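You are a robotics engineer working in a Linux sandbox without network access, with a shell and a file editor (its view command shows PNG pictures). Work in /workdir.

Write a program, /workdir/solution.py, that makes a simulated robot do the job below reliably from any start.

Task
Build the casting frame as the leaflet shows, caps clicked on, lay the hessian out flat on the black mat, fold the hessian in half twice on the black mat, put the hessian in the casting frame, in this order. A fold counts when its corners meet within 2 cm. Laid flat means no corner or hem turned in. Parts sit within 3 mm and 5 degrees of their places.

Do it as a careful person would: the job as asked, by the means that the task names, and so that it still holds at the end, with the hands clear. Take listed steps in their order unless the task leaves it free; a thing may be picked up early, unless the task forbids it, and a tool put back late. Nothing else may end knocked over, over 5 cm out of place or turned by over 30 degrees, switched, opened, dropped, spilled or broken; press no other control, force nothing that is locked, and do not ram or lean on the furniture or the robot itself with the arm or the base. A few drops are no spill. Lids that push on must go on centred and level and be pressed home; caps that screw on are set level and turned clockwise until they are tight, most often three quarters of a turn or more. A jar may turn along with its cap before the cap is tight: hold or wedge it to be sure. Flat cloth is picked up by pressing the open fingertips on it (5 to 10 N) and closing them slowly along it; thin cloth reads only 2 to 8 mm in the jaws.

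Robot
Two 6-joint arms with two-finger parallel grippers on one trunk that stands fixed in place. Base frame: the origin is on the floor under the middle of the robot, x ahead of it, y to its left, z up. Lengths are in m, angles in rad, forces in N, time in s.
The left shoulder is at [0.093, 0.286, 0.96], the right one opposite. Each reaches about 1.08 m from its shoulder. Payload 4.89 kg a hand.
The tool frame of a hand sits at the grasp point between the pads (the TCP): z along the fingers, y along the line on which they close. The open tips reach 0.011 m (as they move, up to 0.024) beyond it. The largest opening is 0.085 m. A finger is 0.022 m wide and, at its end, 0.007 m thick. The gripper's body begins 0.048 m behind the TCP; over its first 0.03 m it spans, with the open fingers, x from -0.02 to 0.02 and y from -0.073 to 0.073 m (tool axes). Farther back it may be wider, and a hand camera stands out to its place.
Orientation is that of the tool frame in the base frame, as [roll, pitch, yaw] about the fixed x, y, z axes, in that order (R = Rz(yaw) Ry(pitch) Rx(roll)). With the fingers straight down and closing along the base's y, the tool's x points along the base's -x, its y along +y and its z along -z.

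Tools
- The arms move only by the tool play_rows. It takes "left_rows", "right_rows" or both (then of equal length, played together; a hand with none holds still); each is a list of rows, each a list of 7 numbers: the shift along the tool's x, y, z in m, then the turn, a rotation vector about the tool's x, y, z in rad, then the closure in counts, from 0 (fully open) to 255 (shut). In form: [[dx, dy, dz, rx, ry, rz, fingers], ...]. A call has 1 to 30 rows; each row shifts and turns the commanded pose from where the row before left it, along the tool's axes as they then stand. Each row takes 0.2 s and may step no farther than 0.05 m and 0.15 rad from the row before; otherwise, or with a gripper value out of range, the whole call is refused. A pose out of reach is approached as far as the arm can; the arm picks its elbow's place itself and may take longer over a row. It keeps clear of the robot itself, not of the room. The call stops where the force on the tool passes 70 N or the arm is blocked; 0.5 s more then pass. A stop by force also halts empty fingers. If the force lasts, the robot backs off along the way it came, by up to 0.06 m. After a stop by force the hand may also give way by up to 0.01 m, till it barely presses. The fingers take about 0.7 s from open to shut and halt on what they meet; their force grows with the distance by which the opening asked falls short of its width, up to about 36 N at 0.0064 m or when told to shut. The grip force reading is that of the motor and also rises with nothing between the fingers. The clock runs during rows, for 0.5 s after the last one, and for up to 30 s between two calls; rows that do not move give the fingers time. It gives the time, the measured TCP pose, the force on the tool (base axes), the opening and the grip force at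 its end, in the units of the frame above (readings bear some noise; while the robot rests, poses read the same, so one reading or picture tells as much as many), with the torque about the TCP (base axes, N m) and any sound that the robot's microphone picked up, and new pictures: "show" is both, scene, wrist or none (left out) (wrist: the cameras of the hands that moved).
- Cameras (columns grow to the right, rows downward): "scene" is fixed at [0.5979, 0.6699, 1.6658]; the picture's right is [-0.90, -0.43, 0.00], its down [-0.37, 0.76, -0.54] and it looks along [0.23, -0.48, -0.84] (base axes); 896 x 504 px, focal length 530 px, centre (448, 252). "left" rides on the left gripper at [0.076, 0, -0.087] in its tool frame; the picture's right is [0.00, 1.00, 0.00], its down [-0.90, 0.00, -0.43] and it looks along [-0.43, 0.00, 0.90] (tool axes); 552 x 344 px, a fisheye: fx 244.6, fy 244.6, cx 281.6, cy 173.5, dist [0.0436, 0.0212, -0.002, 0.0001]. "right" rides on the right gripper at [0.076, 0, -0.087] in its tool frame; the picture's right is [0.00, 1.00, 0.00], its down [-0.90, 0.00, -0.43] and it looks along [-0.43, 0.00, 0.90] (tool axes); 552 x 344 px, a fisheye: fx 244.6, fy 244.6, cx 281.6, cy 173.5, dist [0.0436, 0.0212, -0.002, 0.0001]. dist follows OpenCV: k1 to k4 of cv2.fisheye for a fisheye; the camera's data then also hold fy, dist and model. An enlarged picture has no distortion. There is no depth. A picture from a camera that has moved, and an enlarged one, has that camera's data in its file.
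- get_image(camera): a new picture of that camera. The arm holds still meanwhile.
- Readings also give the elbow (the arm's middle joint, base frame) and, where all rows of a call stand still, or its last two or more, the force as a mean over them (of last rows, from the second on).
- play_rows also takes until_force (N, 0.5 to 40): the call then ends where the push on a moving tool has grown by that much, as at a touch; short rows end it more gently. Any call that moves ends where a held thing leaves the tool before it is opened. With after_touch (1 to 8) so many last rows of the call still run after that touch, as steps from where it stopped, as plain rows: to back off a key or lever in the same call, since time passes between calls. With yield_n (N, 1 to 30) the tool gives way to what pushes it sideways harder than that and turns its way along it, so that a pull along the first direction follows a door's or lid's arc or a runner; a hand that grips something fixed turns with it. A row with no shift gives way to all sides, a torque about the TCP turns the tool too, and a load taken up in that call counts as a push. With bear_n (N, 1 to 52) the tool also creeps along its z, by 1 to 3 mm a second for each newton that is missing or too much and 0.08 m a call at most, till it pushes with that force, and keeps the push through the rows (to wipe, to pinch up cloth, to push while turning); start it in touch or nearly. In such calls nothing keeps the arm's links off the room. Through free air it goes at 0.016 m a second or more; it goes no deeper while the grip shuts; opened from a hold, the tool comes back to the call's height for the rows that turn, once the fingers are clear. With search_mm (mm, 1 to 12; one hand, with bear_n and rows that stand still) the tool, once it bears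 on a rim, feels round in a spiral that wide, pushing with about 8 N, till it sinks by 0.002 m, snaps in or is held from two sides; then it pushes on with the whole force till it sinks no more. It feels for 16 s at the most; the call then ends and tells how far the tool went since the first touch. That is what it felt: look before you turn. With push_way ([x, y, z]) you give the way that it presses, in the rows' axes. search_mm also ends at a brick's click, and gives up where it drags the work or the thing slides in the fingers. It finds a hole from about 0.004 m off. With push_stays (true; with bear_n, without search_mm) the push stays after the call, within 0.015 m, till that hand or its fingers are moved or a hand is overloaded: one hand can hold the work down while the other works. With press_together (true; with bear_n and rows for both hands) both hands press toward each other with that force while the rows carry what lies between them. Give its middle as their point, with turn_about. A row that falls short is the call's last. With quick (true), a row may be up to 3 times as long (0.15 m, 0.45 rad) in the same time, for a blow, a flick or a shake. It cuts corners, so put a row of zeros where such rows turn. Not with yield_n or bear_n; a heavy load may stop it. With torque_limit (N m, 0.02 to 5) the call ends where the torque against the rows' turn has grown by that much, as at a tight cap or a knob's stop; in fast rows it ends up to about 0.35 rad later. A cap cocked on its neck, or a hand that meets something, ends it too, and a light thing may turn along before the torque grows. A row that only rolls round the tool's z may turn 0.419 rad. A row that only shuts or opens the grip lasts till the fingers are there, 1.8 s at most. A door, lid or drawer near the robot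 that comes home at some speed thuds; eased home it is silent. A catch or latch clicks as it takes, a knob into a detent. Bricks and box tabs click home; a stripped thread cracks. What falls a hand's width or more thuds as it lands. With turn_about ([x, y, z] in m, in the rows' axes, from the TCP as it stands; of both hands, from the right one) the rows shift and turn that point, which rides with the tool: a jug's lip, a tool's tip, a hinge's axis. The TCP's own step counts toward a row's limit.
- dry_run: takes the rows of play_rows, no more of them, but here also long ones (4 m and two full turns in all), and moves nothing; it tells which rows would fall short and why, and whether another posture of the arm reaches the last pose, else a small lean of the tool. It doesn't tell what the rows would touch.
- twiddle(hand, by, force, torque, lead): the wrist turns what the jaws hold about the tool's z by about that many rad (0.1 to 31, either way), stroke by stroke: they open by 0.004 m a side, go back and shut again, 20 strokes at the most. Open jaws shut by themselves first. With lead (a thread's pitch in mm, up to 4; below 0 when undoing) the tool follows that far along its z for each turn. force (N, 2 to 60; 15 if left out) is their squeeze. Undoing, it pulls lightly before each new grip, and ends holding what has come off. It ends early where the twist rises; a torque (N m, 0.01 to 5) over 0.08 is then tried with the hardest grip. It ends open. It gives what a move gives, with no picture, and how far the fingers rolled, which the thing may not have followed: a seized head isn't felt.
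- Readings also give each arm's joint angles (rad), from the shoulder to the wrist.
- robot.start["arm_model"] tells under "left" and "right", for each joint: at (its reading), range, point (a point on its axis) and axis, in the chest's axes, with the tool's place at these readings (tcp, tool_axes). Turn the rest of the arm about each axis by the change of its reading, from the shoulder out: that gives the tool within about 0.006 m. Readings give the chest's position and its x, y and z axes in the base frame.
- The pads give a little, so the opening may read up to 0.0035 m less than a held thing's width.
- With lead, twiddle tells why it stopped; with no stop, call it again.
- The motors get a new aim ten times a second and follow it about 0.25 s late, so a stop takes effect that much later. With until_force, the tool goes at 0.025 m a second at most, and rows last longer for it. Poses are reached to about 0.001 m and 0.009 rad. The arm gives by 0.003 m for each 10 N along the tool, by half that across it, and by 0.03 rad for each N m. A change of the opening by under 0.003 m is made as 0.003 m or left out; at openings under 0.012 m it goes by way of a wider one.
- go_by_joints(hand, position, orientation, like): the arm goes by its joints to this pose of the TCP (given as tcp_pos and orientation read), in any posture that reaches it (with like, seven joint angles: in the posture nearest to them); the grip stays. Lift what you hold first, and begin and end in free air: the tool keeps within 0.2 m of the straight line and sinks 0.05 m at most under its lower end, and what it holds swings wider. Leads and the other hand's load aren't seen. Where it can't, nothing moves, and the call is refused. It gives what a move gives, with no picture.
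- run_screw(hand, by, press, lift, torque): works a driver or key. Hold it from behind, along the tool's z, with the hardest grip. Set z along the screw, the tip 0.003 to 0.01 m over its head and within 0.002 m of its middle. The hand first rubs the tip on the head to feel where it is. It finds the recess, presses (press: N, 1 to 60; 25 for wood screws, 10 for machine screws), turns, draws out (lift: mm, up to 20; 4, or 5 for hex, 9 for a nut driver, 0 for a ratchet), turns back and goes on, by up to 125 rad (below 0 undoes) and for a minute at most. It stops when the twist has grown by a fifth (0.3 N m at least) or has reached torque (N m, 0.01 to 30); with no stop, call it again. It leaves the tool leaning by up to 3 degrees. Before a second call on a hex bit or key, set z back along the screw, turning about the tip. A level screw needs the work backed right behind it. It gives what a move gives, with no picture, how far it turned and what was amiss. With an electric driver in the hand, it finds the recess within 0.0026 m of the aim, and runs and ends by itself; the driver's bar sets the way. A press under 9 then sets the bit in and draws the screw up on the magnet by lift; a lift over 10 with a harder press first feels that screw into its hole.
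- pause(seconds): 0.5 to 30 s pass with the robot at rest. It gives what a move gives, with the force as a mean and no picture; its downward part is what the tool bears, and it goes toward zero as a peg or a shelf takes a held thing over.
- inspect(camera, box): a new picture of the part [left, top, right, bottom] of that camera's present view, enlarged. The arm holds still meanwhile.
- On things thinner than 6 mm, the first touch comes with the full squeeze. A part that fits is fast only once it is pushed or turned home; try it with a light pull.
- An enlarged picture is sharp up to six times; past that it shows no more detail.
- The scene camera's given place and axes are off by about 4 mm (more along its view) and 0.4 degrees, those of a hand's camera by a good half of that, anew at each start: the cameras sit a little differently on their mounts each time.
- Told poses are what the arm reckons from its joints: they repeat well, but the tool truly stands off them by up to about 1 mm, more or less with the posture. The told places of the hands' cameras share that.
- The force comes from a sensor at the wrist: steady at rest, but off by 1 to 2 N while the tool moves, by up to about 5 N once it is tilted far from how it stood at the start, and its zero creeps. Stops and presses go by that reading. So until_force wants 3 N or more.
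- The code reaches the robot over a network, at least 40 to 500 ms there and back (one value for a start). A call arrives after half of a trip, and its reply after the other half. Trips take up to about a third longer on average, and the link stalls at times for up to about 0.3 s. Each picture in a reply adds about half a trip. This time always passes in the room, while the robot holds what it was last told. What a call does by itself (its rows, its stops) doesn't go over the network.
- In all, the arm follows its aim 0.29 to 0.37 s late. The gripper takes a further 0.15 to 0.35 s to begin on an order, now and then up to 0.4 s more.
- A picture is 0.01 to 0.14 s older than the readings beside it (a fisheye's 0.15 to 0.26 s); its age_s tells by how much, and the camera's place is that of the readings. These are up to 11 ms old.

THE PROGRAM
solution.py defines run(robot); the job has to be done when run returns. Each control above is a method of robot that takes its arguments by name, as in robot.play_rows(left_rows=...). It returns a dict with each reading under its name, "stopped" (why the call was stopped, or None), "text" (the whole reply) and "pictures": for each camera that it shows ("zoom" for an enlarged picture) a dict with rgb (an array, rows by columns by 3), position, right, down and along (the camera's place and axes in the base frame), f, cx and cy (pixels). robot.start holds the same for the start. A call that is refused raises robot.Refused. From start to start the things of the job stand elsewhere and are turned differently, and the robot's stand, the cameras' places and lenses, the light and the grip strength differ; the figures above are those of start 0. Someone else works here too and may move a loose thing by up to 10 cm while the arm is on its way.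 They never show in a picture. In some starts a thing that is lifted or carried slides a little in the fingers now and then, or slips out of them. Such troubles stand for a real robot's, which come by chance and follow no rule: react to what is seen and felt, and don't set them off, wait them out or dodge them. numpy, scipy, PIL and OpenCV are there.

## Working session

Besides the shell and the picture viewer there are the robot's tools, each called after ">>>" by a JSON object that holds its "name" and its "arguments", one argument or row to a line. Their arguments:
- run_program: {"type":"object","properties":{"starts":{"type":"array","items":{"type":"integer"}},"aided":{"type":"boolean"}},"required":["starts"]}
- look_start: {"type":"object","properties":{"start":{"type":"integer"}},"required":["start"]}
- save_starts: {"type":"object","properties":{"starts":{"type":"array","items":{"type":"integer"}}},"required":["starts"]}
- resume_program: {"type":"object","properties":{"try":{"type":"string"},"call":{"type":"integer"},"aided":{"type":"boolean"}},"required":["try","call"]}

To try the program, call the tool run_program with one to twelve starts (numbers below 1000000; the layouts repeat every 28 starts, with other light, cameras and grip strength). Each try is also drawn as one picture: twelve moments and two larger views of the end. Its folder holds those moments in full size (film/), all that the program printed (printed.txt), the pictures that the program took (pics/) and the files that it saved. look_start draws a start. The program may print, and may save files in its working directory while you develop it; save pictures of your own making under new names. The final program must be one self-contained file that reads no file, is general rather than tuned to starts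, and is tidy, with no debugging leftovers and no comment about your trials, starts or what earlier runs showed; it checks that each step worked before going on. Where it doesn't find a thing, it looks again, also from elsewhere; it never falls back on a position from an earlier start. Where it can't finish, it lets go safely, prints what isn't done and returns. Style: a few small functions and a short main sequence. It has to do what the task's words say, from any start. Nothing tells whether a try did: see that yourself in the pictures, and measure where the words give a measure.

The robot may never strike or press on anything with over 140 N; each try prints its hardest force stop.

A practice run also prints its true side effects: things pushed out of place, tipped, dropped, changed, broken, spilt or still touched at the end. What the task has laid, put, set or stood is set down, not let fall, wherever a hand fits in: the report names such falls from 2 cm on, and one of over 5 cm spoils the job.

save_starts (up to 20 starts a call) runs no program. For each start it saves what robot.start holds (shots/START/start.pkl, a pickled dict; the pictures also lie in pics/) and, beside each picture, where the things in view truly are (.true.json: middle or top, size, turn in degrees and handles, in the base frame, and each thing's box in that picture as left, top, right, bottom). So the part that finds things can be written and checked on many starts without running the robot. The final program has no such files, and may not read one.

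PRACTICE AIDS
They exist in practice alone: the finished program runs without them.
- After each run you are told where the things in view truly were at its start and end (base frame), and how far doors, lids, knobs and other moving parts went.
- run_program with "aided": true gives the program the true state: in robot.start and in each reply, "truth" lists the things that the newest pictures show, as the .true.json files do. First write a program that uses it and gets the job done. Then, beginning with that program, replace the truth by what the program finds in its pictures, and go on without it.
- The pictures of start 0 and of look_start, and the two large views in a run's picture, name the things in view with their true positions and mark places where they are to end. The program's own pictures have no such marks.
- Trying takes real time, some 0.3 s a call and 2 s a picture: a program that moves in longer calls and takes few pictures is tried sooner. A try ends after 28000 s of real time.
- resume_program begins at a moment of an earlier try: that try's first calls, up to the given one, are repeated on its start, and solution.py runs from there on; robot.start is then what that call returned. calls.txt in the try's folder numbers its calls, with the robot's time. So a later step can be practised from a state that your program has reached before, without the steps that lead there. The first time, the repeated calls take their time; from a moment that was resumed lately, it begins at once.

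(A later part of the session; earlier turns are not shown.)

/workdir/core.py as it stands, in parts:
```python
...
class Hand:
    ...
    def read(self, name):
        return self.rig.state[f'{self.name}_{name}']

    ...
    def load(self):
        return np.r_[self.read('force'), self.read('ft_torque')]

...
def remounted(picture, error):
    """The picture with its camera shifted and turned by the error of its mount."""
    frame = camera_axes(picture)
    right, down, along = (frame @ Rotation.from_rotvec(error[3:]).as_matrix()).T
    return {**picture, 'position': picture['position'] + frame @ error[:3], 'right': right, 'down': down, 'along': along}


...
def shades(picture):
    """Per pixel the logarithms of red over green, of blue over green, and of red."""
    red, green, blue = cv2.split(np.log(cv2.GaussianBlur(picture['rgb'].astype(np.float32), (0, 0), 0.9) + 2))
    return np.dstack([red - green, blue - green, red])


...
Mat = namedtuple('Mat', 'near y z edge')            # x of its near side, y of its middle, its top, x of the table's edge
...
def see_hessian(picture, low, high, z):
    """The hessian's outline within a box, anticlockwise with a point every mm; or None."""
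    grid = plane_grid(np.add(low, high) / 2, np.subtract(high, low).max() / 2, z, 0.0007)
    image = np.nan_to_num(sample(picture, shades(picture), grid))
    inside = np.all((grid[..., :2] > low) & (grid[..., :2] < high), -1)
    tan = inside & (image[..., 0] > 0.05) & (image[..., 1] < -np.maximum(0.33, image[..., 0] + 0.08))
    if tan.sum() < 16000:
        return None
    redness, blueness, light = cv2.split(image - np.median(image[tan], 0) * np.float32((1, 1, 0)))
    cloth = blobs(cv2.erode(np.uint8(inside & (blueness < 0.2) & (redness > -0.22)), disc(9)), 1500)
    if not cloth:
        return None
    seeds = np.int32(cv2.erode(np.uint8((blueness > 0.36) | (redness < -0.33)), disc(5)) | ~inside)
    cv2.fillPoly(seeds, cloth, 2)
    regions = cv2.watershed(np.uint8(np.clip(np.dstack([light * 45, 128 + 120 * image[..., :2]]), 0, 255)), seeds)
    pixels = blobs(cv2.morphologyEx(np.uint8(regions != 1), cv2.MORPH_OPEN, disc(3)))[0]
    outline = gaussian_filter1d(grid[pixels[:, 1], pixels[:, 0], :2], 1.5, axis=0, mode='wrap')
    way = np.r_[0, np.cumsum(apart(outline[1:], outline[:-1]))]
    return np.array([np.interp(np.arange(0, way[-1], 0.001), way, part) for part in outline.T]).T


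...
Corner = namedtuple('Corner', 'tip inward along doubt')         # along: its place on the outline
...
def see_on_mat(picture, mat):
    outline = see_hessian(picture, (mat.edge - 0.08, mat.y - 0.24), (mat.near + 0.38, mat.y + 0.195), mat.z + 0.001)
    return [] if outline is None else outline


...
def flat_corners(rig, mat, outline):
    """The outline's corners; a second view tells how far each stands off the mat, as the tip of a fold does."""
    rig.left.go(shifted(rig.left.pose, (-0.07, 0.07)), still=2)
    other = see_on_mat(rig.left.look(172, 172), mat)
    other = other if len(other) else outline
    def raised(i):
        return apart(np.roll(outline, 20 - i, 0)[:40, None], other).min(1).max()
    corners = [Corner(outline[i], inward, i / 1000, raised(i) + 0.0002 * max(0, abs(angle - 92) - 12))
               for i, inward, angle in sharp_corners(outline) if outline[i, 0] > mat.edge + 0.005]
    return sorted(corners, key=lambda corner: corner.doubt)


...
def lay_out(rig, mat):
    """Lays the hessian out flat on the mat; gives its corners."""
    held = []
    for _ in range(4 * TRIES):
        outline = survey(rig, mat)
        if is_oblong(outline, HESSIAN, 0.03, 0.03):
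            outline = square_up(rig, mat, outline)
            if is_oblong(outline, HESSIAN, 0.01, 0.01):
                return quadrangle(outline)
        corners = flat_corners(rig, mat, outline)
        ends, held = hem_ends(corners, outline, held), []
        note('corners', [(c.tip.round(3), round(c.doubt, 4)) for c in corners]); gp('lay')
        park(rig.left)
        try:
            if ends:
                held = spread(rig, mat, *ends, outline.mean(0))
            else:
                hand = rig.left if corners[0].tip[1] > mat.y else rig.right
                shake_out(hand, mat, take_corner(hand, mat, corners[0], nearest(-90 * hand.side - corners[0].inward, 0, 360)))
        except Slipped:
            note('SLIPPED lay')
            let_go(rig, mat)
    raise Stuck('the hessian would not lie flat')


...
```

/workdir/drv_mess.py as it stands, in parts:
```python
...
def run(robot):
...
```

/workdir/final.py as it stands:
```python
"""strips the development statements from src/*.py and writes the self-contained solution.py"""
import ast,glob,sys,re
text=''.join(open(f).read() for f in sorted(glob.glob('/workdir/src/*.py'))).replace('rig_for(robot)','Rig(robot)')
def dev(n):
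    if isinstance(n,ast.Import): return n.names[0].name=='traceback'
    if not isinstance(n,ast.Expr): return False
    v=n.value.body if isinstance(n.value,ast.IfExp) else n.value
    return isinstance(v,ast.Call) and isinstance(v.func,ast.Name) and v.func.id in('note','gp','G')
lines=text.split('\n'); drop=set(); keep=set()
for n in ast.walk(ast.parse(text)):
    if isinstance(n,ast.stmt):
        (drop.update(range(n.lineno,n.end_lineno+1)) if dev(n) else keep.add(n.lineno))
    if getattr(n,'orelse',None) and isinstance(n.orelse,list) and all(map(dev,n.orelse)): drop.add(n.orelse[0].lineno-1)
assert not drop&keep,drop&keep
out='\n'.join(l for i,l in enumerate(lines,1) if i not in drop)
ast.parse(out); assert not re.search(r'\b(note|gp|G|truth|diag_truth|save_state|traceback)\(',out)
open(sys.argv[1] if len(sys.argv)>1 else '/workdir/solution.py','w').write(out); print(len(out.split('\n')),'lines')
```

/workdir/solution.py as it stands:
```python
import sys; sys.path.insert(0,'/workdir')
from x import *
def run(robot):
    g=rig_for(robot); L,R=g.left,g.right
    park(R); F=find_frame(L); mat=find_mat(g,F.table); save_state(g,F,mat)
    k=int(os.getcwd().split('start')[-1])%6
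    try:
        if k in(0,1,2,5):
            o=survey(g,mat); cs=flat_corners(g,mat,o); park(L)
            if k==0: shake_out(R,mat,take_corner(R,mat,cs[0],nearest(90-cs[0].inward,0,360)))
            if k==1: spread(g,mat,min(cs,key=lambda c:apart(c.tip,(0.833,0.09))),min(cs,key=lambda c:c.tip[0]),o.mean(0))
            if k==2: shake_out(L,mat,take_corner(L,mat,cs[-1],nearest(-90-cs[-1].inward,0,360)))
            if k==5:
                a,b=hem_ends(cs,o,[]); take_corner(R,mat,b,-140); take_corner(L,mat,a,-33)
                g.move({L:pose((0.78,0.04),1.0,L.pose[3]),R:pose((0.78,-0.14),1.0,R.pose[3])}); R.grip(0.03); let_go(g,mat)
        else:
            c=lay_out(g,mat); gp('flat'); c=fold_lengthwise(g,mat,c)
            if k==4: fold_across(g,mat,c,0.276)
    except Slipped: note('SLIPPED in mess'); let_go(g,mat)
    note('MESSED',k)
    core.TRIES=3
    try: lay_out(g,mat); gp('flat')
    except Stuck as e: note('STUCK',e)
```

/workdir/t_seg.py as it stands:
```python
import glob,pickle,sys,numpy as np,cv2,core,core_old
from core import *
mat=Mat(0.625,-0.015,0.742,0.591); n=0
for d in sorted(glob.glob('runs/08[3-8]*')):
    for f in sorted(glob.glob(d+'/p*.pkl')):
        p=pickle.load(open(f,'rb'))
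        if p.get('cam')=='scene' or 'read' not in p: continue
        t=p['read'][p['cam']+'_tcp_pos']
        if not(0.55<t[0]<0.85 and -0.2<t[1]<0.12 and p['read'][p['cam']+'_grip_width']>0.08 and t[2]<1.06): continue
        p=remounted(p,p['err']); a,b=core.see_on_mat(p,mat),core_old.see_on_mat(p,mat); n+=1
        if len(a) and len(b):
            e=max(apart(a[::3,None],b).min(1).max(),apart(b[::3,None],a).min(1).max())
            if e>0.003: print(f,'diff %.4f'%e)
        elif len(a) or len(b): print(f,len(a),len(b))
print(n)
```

View /workdir/v/a.jpg

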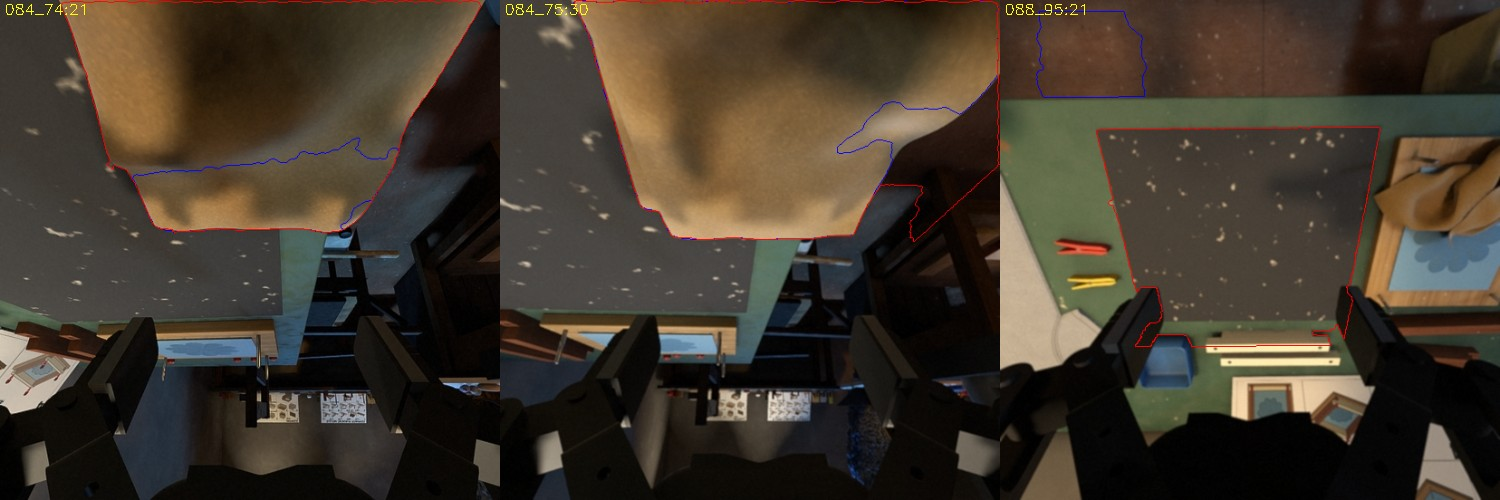

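```bash
cd /workdir; python3 - <<'EOF'
s=open('src/d_see_cloth.py').read()
s=s.replace("(image[..., 0] > 0.05) & (image[..., 1] < -np.maximum(0.33, image[..., 0] + 0.08))","(image @ (1, -1, 0) > 0.56) & (image @ (1, 1, 0) < -0.08)").replace("16000","8000")
open('src/d_see_cloth.py','w').write(s)
s=open('src/e_cloth.py').read()
s=s.replace("""    corners = [Corner(""","""    corners = [Corner(""")
s=s.replace("""            else:
                hand = rig.left if""","""            elif corners:
                hand = rig.left if""")
open('src/e_cloth.py','w').write(s)
EOF
python3 mk.py; python3 t_seg.py > v/seg.txt; grep -v diff v/seg.txt; python3 - <<'EOF'
import glob,pickle,numpy as np
from core import *
for n in (21,24,25):
    p=pickle.load(open('runs/088_start95/p%03d.pkl'%n,'rb')); print(len(see_on_mat(remounted(p,p['err']),Mat(0.625,-0.015,0.742,0.591))))
EOF
python3 final.py
```

```text
runs/087_start88/p014.pkl 0 581
runs/088_start95/p016.pkl 0 485
runs/088_start95/p017.pkl 0 465
runs/088_start95/p021.pkl 0 399
runs/088_start95/p024.pkl 0 429
runs/088_start95/p025.pkl 0 539
678
0
0
0
1286 lines
```

>>> {"name": "run_program", "arguments": {
  "starts": [96,97,98]
}}

```text
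start 96: the program ran to its end; ended at 1068 s after 557 calls; force stops 0; side effects: none; picture: runs/089_start96/film.png
truly, at the start (base frame, m): long fence middle [0.939, 0.346, 0.758], turned -89.0 degrees; short fence middle [0.985, 0.018, 0.758], turned -95.0 degrees; long fence middle [1.008, 0.295, 0.758], turned -93.0 degrees; short fence middle [1.032, 0.027, 0.758], turned -90.0 degrees; pin cap middle [0.633, 0.465, 0.749], turned 22.0 degrees; pin cap middle [0.685, 0.471, 0.749], turned 23.0 degrees; pin cap middle [0.752, 0.497, 0.749], turned -32.0 degrees; pin cap middle [0.793, 0.481, 0.749], turned 14.0 degrees; hessian middle [0.782, -0.016, 0.759], its own corners [[0.764, 0.093, 0.743], [0.796, -0.004, 0.743], [0.867, -0.114, 0.743], [0.679, -0.031, 0.743]], 35% lying open; black mat top [0.785, -0.015, 0.742], turned -90.0 degrees; casting frame top [0.77, 0.305, 0.761], turned -90.0 degrees; red peg middle [0.79, -0.26, 0.748], turned -95.0 degrees
truly, at the end (base frame, m): long fence middle [0.771, 0.211, 0.776], turned 0.0 degrees; short fence middle [0.661, 0.306, 0.776], turned -90.0 degrees; long fence middle [0.771, 0.399, 0.776], turned 0.0 degrees; short fence middle [0.879, 0.304, 0.776], turned -90.0 degrees; pin cap middle [0.878, 0.212, 0.803], turned 23.0 degrees; pin cap middle [0.878, 0.398, 0.803], turned 23.0 degrees; pin cap middle [0.662, 0.212, 0.803], turned -35.0 degrees; pin cap middle [0.662, 0.398, 0.803], turned 14.0 degrees; hessian middle [0.763, 0.306, 0.766], its own corners [[0.703, 0.369, 0.766], [0.704, 0.369, 0.764], [0.709, 0.369, 0.774], [0.705, 0.372, 0.773]], 25% lying open; black mat top [0.785, -0.015, 0.742], turned -90.0 degrees; casting frame top [0.77, 0.305, 0.761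], turned -90.0 degrees; red peg middle [0.79, -0.26, 0.748], turned -95.0 degrees; yellow peg middle [0.85, -0.26, 0.748], turned -86.0 degrees; grey t-shirt middle [0.894, -0.53, 0.742], its own corners (two of the hem, then the upper outer ends) [[0.634, -0.712, 0.742], [0.634, -0.348, 0.743], [1.021, -0.255, 0.743], [1.021, -0.805, 0.743]], the middle of its top edge [1.118, -0.53, 0.742], 100% lying open

start 97: the program ran to its end; ended at 2457 s after 1137 calls; force stops 0; side effects: none; picture: runs/089_start97/film.png
truly, at the start (base frame, m): long fence middle [0.953, 0.307, 0.758], turned -92.0 degrees; short fence middle [0.992, 0.048, 0.758], turned -92.0 degrees; long fence middle [1.035, 0.297, 0.758], turned -90.0 degrees; short fence middle [1.031, 0.048, 0.758], turned -90.0 degrees; pin cap middle [0.64, 0.452, 0.749], turned 11.0 degrees; pin cap middle [0.809, 0.508, 0.749], turned 4.0 degrees; pin cap middle [0.789, 0.464, 0.749], turned -32.0 degrees; pin cap middle [0.95, 0.473, 0.749], turned -7.0 degrees; hessian middle [0.782, -0.016, 0.759], its own corners [[0.764, 0.093, 0.743], [0.796, -0.004, 0.743], [0.867, -0.114, 0.743], [0.679, -0.031, 0.743]], 35% lying open; black mat top [0.785, -0.015, 0.742], turned -90.0 degrees; casting frame top [0.77, 0.305, 0.761], turned -90.0 degrees; red peg middle [0.79, -0.26, 0.748], turned -95.0 degrees; yellow peg middle [0.85, -0.26, 0.748], turned -86.0 degrees
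truly, at the end (base frame, m): long fence middle [0.771, 0.211, 0.776], turned 0.0 degrees; short fence middle [0.661, 0.306, 0.776], turned -90.0 degrees; long fence middle [0.771, 0.399, 0.776], turned 0.0 degrees; short fence middle [0.879, 0.305, 0.776], turned -90.0 degrees; pin cap middle [0.878, 0.212, 0.803], turned 11.0 degrees; pin cap middle [0.662, 0.398, 0.803], turned 13.0 degrees; pin cap middle [0.878, 0.398, 0.803], turned -31.0 degrees; pin cap middle [0.662, 0.212, 0.803], turned -8.0 degrees; hessian middle [0.757, 0.306, 0.767], its own corners [[0.692, 0.361, 0.774], [0.69, 0.363, 0.776], [0.694, 0.374, 0.781], [0.72, 0.33, 0.784]], 26% lying open; black mat top [0.785, -0.015, 0.742], turned -90.0 degrees; casting frame top [0.77, 0.305, 0.761], turned -90.0 degrees; red peg middle [0.79, -0.26, 0.748], turned -95.0 degrees; yellow peg middle [0.85, -0.26, 0.748], turned -86.0 degrees; grey t-shirt middle [0.894, -0.53, 0.742], its own corners (two of the hem, then the upper outer ends) [[0.634, -0.712, 0.742], [0.634, -0.348, 0.743], [1.021, -0.255, 0.743], [1.021, -0.805, 0.743]], the middle of its top edge [1.118, -0.53, 0.742], 100% lying open
Not done: lay out and fold the hessian and put it in the frame (no hessian is to be seen).

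start 98: the program ran to its end; ended at 614 s after 377 calls; force stops 0; side effects: none; picture: runs/089_start98/film.png
truly, at the start (base frame, m): long fence middle [0.951, 0.282, 0.759], turned -91.0 degrees; short fence middle [0.987, 0.015, 0.758], turned -85.0 degrees; long fence middle [0.991, 0.344, 0.758], turned -92.0 degrees; short fence middle [1.03, 0.02, 0.758], turned -90.0 degrees; pin cap middle [0.68, 0.445, 0.749], turned 0.0 degrees; pin cap middle [0.754, 0.458, 0.749], turned 27.0 degrees; pin cap middle [0.757, 0.508, 0.749], turned -36.0 degrees; pin cap middle [0.845, 0.449, 0.749], turned -5.0 degrees; hessian middle [0.782, -0.016, 0.759], its own corners [[0.764, 0.093, 0.743], [0.796, -0.004, 0.743], [0.867, -0.114, 0.743], [0.679, -0.031, 0.743]], 35% lying open; black mat top [0.785, -0.015, 0.742], turned -90.0 degrees; casting frame top [0.77, 0.305, 0.761], turned -90.0 degrees; red peg middle [0.79, -0.26, 0.748], turned -95.0 degrees
truly, at the end (base frame, m): long fence middle [0.771, 0.211, 0.776], turned 0.0 degrees; short fence middle [0.661, 0.306, 0.776], turned -90.0 degrees; long fence middle [0.77, 0.399, 0.776], turned 0.0 degrees; short fence middle [0.879, 0.306, 0.776], turned -90.0 degrees; pin cap middle [0.859, 0.356, 0.77], turned -37.0 degrees; pin cap middle [0.878, 0.212, 0.803], turned 27.0 degrees; pin cap middle [0.878, 0.398, 0.803], turned -36.0 degrees; pin cap middle [0.662, 0.212, 0.803], turned -6.0 degrees; hessian middle [0.782, -0.016, 0.759], its own corners [[0.764, 0.093, 0.743], [0.796, -0.004, 0.743], [0.867, -0.114, 0.743], [0.679, -0.031, 0.743]], 35% lying open; black mat top [0.785, -0.015, 0.742], turned -90.0 degrees; casting frame top [0.77, 0.305, 0.761],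 turned -90.0 degrees; red peg middle [0.79, -0.26, 0.748], turned -95.0 degrees; yellow peg middle [0.85, -0.26, 0.748], turned -86.0 degrees; grey t-shirt middle [0.894, -0.53, 0.742], its own corners (two of the hem, then the upper outer ends) [[0.634, -0.712, 0.742], [0.634, -0.348, 0.743], [1.021, -0.255, 0.743], [1.021, -0.805, 0.743]], the middle of its top edge [1.118, -0.53, 0.742], 100% lying open
Not done: build the casting frame; lay out and fold the hessian and put it in the frame (no loose cap is to be seen).
```

```bash
cd /workdir; cp solution.py solution_089.py; ls runs/089_start98 runs/089_start98/film runs/089_start98/pics | tr '\n' ' ' | cut -c1-1500; echo; tail -42 runs/089_start98/calls.txt | cut -c1-170
```

```text
runs/089_start98: calls.txt film film.png pics printed.txt solution.py  runs/089_start98/film: 00_0s.png 01_25s.png 02_62s.png 03_85s.png 04_108s.png 05_154s.png 06_191s.png 07_268s.png 08_331s.png 09_412s.png 10_568s.png 11_614s.png  runs/089_start98/pics: 000_left.json 000_left.png 000_right.json 000_right.png 000_scene.json 000_scene.png 003_zoom.json 003_zoom.png 006_zoom.json 006_zoom.png 008_zoom.json 008_zoom.png 011_zoom.json 011_zoom.png 013_zoom.json 013_zoom.png 016_zoom.json 016_zoom.png 019_zoom.json 019_zoom.png 021_zoom.json 021_zoom.png 024_zoom.json 024_zoom.png 037_zoom.json 037_zoom.png 097_zoom.json 097_zoom.png 099_zoom.json 099_zoom.png 112_zoom.json 112_zoom.png 167_zoom.json 167_zoom.png 169_zoom.json 169_zoom.png 181_zoom.json 181_zoom.png 256_zoom.json 256_zoom.png 258_zoom.json 258_zoom.png 274_zoom.json 274_zoom.png 276_zoom.json 276_zoom.png 287_zoom.json 287_zoom.png 340_zoom.json 340_zoom.png 342_zoom.json 342_zoom.png 358_zoom.json 358_zoom.png 360_zoom.json 360_zoom.png 379_zoom.json 379_zoom.png 382_zoom.json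 382_zoom.png 395_zoom.json 395_zoom.png 397_zoom.json 397_zoom.png 416_zoom.json 416_zoom.png 419_zoom.json 419_zoom.png 421_zoom.json 421_zoom.png 423_zoom.json 423_zoom.png 425_zoom.json 425_zoom.png 

336 540.6 s play_rows
337 541.8 s play_rows
338 543.0 s play_rows
339 545.1 s play_rows
340 547.9 s play_rows
341 549.3 s play_rows
342 551.3 s play_rows
343 552.5 s play_rows
344 554.9 s play_rows
345 557.8 s play_rows
346 558.8 s play_rows
347 562.4 s play_rows
348 562.5 s inspect
349 566.2 s play_rows
350 566.3 s inspect
351 568.3 s play_rows
352 569.5 s play_rows
353 570.7 s play_rows
354 571.9 s play_rows
355 573.1 s play_rows
356 575.3 s play_rows
357 578.3 s play_rows
358 579.7 s play_rows
359 582.5 s play_rows
360 583.6 s play_rows
361 584.8 s play_rows
362 586.0 s play_rows
363 587.2 s play_rows
364 589.4 s play_rows
365 591.8 s play_rows
366 592.8 s play_rows
367 596.2 s play_rows
368 596.3 s inspect
369 599.5 s play_rows
370 599.6 s inspect
371 603.3 s play_rows
372 603.5 s inspect
373 606.3 s play_rows
374 606.5 s inspect
375 611.1 s play_rows
376 611.3 s inspect
377 613.9 s play_rows
```

View /workdir/runs/089_start97/film.png

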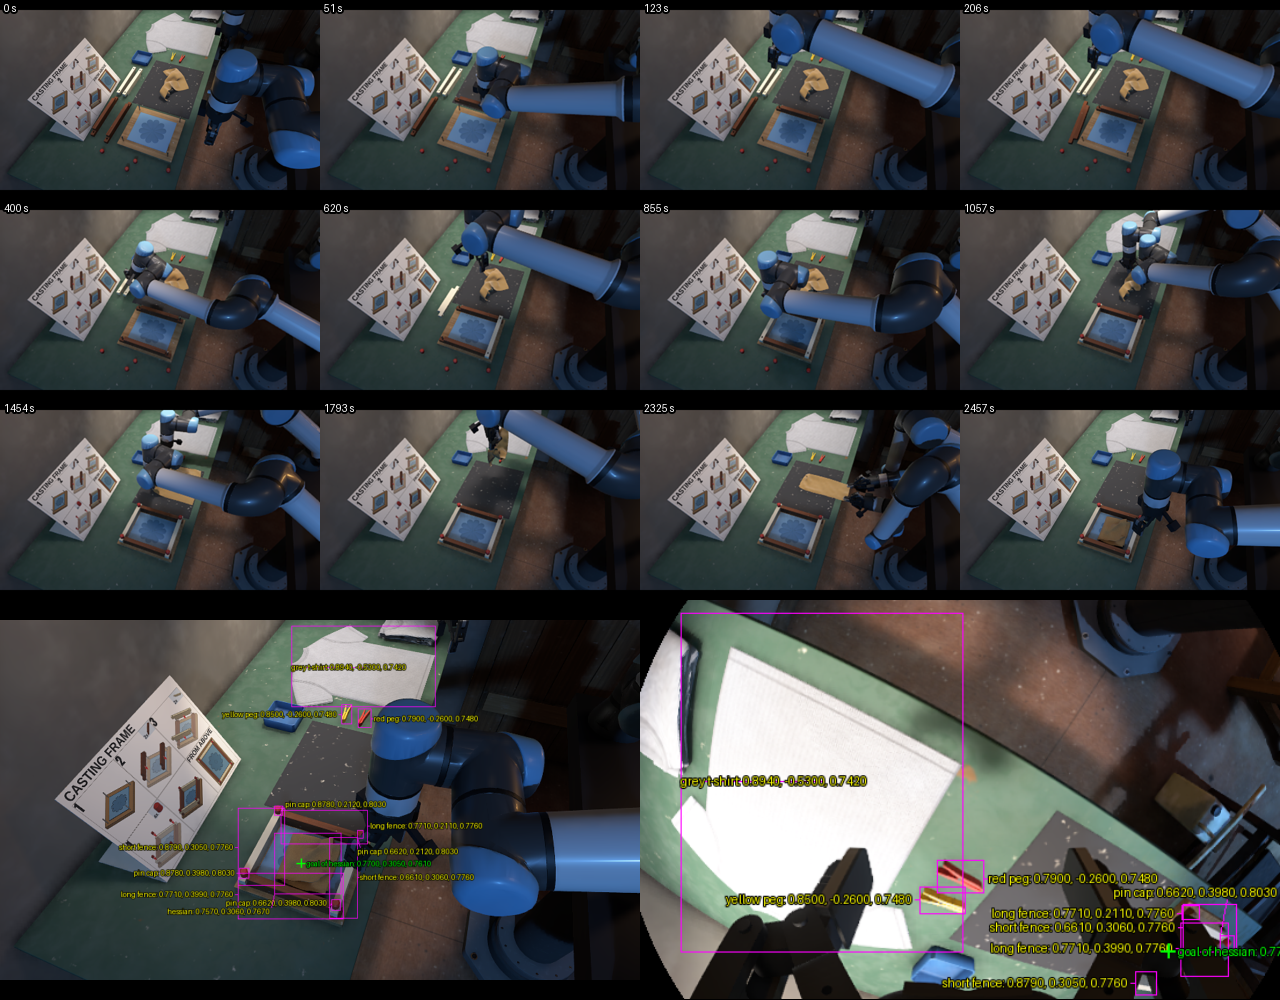

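```bash
cd /workdir; cat > sp.py <<'EOF'
import sys,cv2,numpy as np,glob,os
# sp.py cols width run_start first last : the pictures that a try took
cols,w=int(sys.argv[1]),int(sys.argv[2]); fs=sorted(glob.glob('runs/'+sys.argv[3].replace('_','_start')+'/pics/*_zoom.png'),key=lambda f:int(os.path.basename(f).split('_')[0]))
ims=[]
for i,f in list(enumerate(fs))[int(sys.argv[4]):int(sys.argv[5]) if len(sys.argv)>5 else None]:
    im=cv2.resize(cv2.imread(f),(w,w),interpolation=cv2.INTER_AREA); cv2.putText(im,f'{i} #{os.path.basename(f)[:-9]}',(4,14),0,0.45,(0,255,255),1); ims.append(im)
while len(ims)%cols: ims.append(ims[0]*0)
cv2.imwrite('v/a.jpg',np.vstack([np.hstack(ims[i:i+cols]) for i in range(0,len(ims),cols)]),[1,88]); print(len(fs))
EOF
python3 sp.py 9 200 089_97 -63
```

```text
154
```

View /workdir/v/a.jpg

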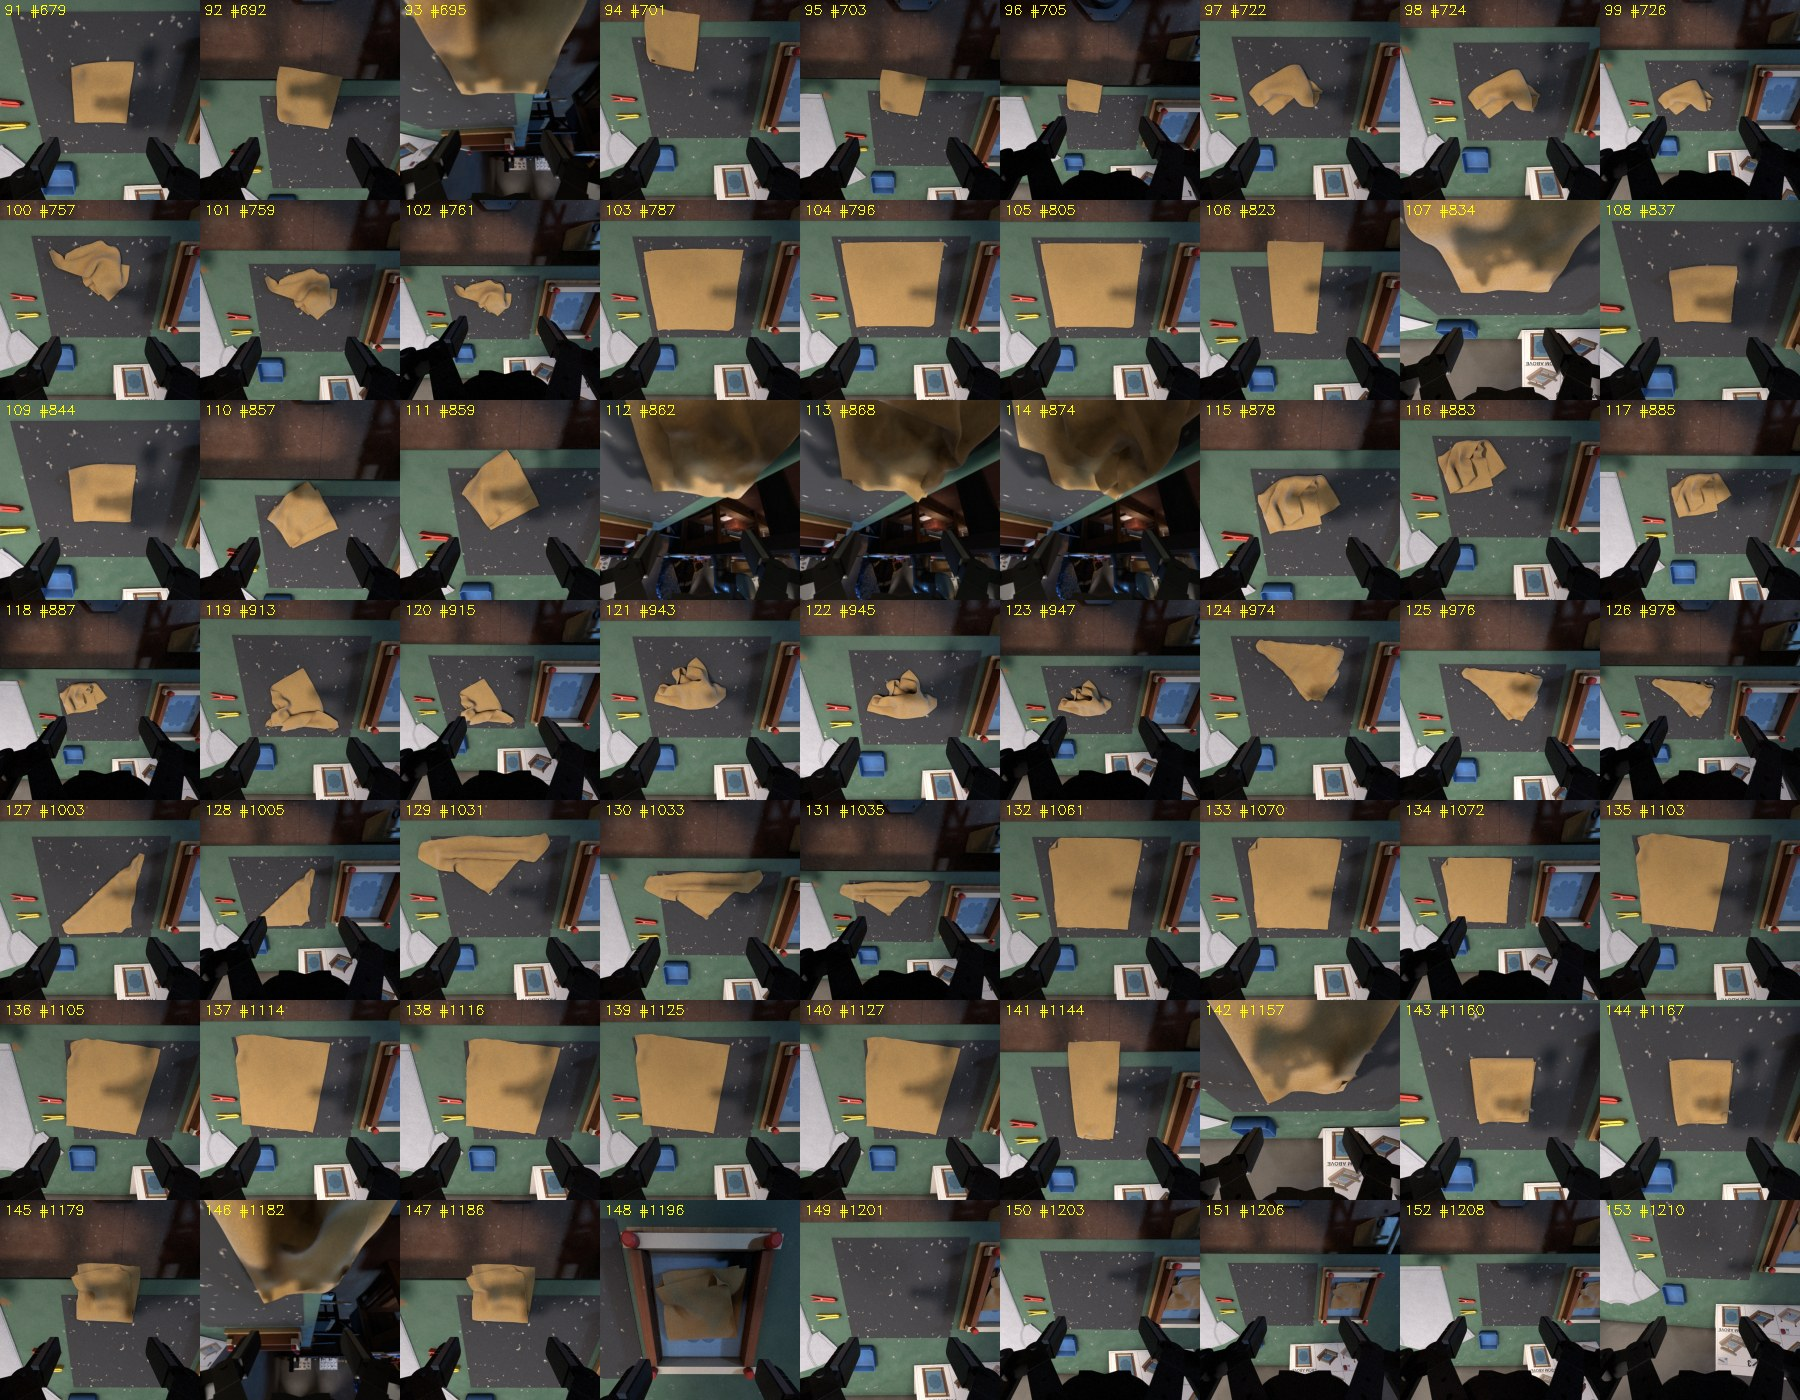

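```bash
cd /workdir; cat > lp.py <<'EOF'
import json,cv2,numpy as np
def load(run,n):
    b='runs/'+run.replace('_','_start')+'/pics/%03d_zoom'%n; p=json.load(open(b+'.json')); p={k:np.array(v) if isinstance(v,list) else v for k,v in p.items()}
    p['rgb']=cv2.imread(b+'.png')[...,::-1]; return p
EOF
python3 - <<'EOF'
from lp import *; from core import *
np.set_printoptions(precision=2,suppress=True)
for n in (695,1182,834):
    p=load('089_97',n); s=shades(p); print(n,[ (x,y,s[y,x]) for x,y in ((276,60),(276,180),(276,235),(180,150),(380,150),(200,300))])
EOF
python3 sp.py 6 300 089_98 -17 -1
```

```text
695 [(276, 60, array([ 0.13, -0.32,  3.95], dtype=float32)), (276, 180, array([ 0.19, -0.33,  4.47], dtype=float32)), (276, 235, array([ 0.24, -0.38,  4.93], dtype=float32)), (180, 150, array([ 0.24, -0.41,  4.91], dtype=float32)), (380, 150, array([ 0.14, -0.3 ,  4.52], dtype=float32)), (200, 300, array([0.02, 0.04, 4.26], dtype=float32))]
1182 [(276, 60, array([ 0.36, -0.77,  3.41], dtype=float32)), (276, 180, array([ 0.17, -0.34,  4.54], dtype=float32)), (276, 235, array([ 0.25, -0.47,  4.62], dtype=float32)), (180, 150, array([ 0.29, -0.43,  4.68], dtype=float32)), (380, 150, array([ 0.14, -0.28,  4.5 ], dtype=float32)), (200, 300, array([0.01, 0.02, 4.24], dtype=float32))]
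834 [(276, 60, array([ 0.22, -0.31,  5.02], dtype=float32)), (276, 180, array([ 0.24, -0.4 ,  5.  ], dtype=float32)), (276, 235, array([ 0.21, -0.31,  5.35], dtype=float32)), (180, 150, array([ 0.19, -0.29,  4.81], dtype=float32)), (380, 150, array([ 0.1 , -0.26,  4.29], dtype=float32)), (200, 300, array([0.04, 0.  , 4.51], dtype=float32))]
34
```

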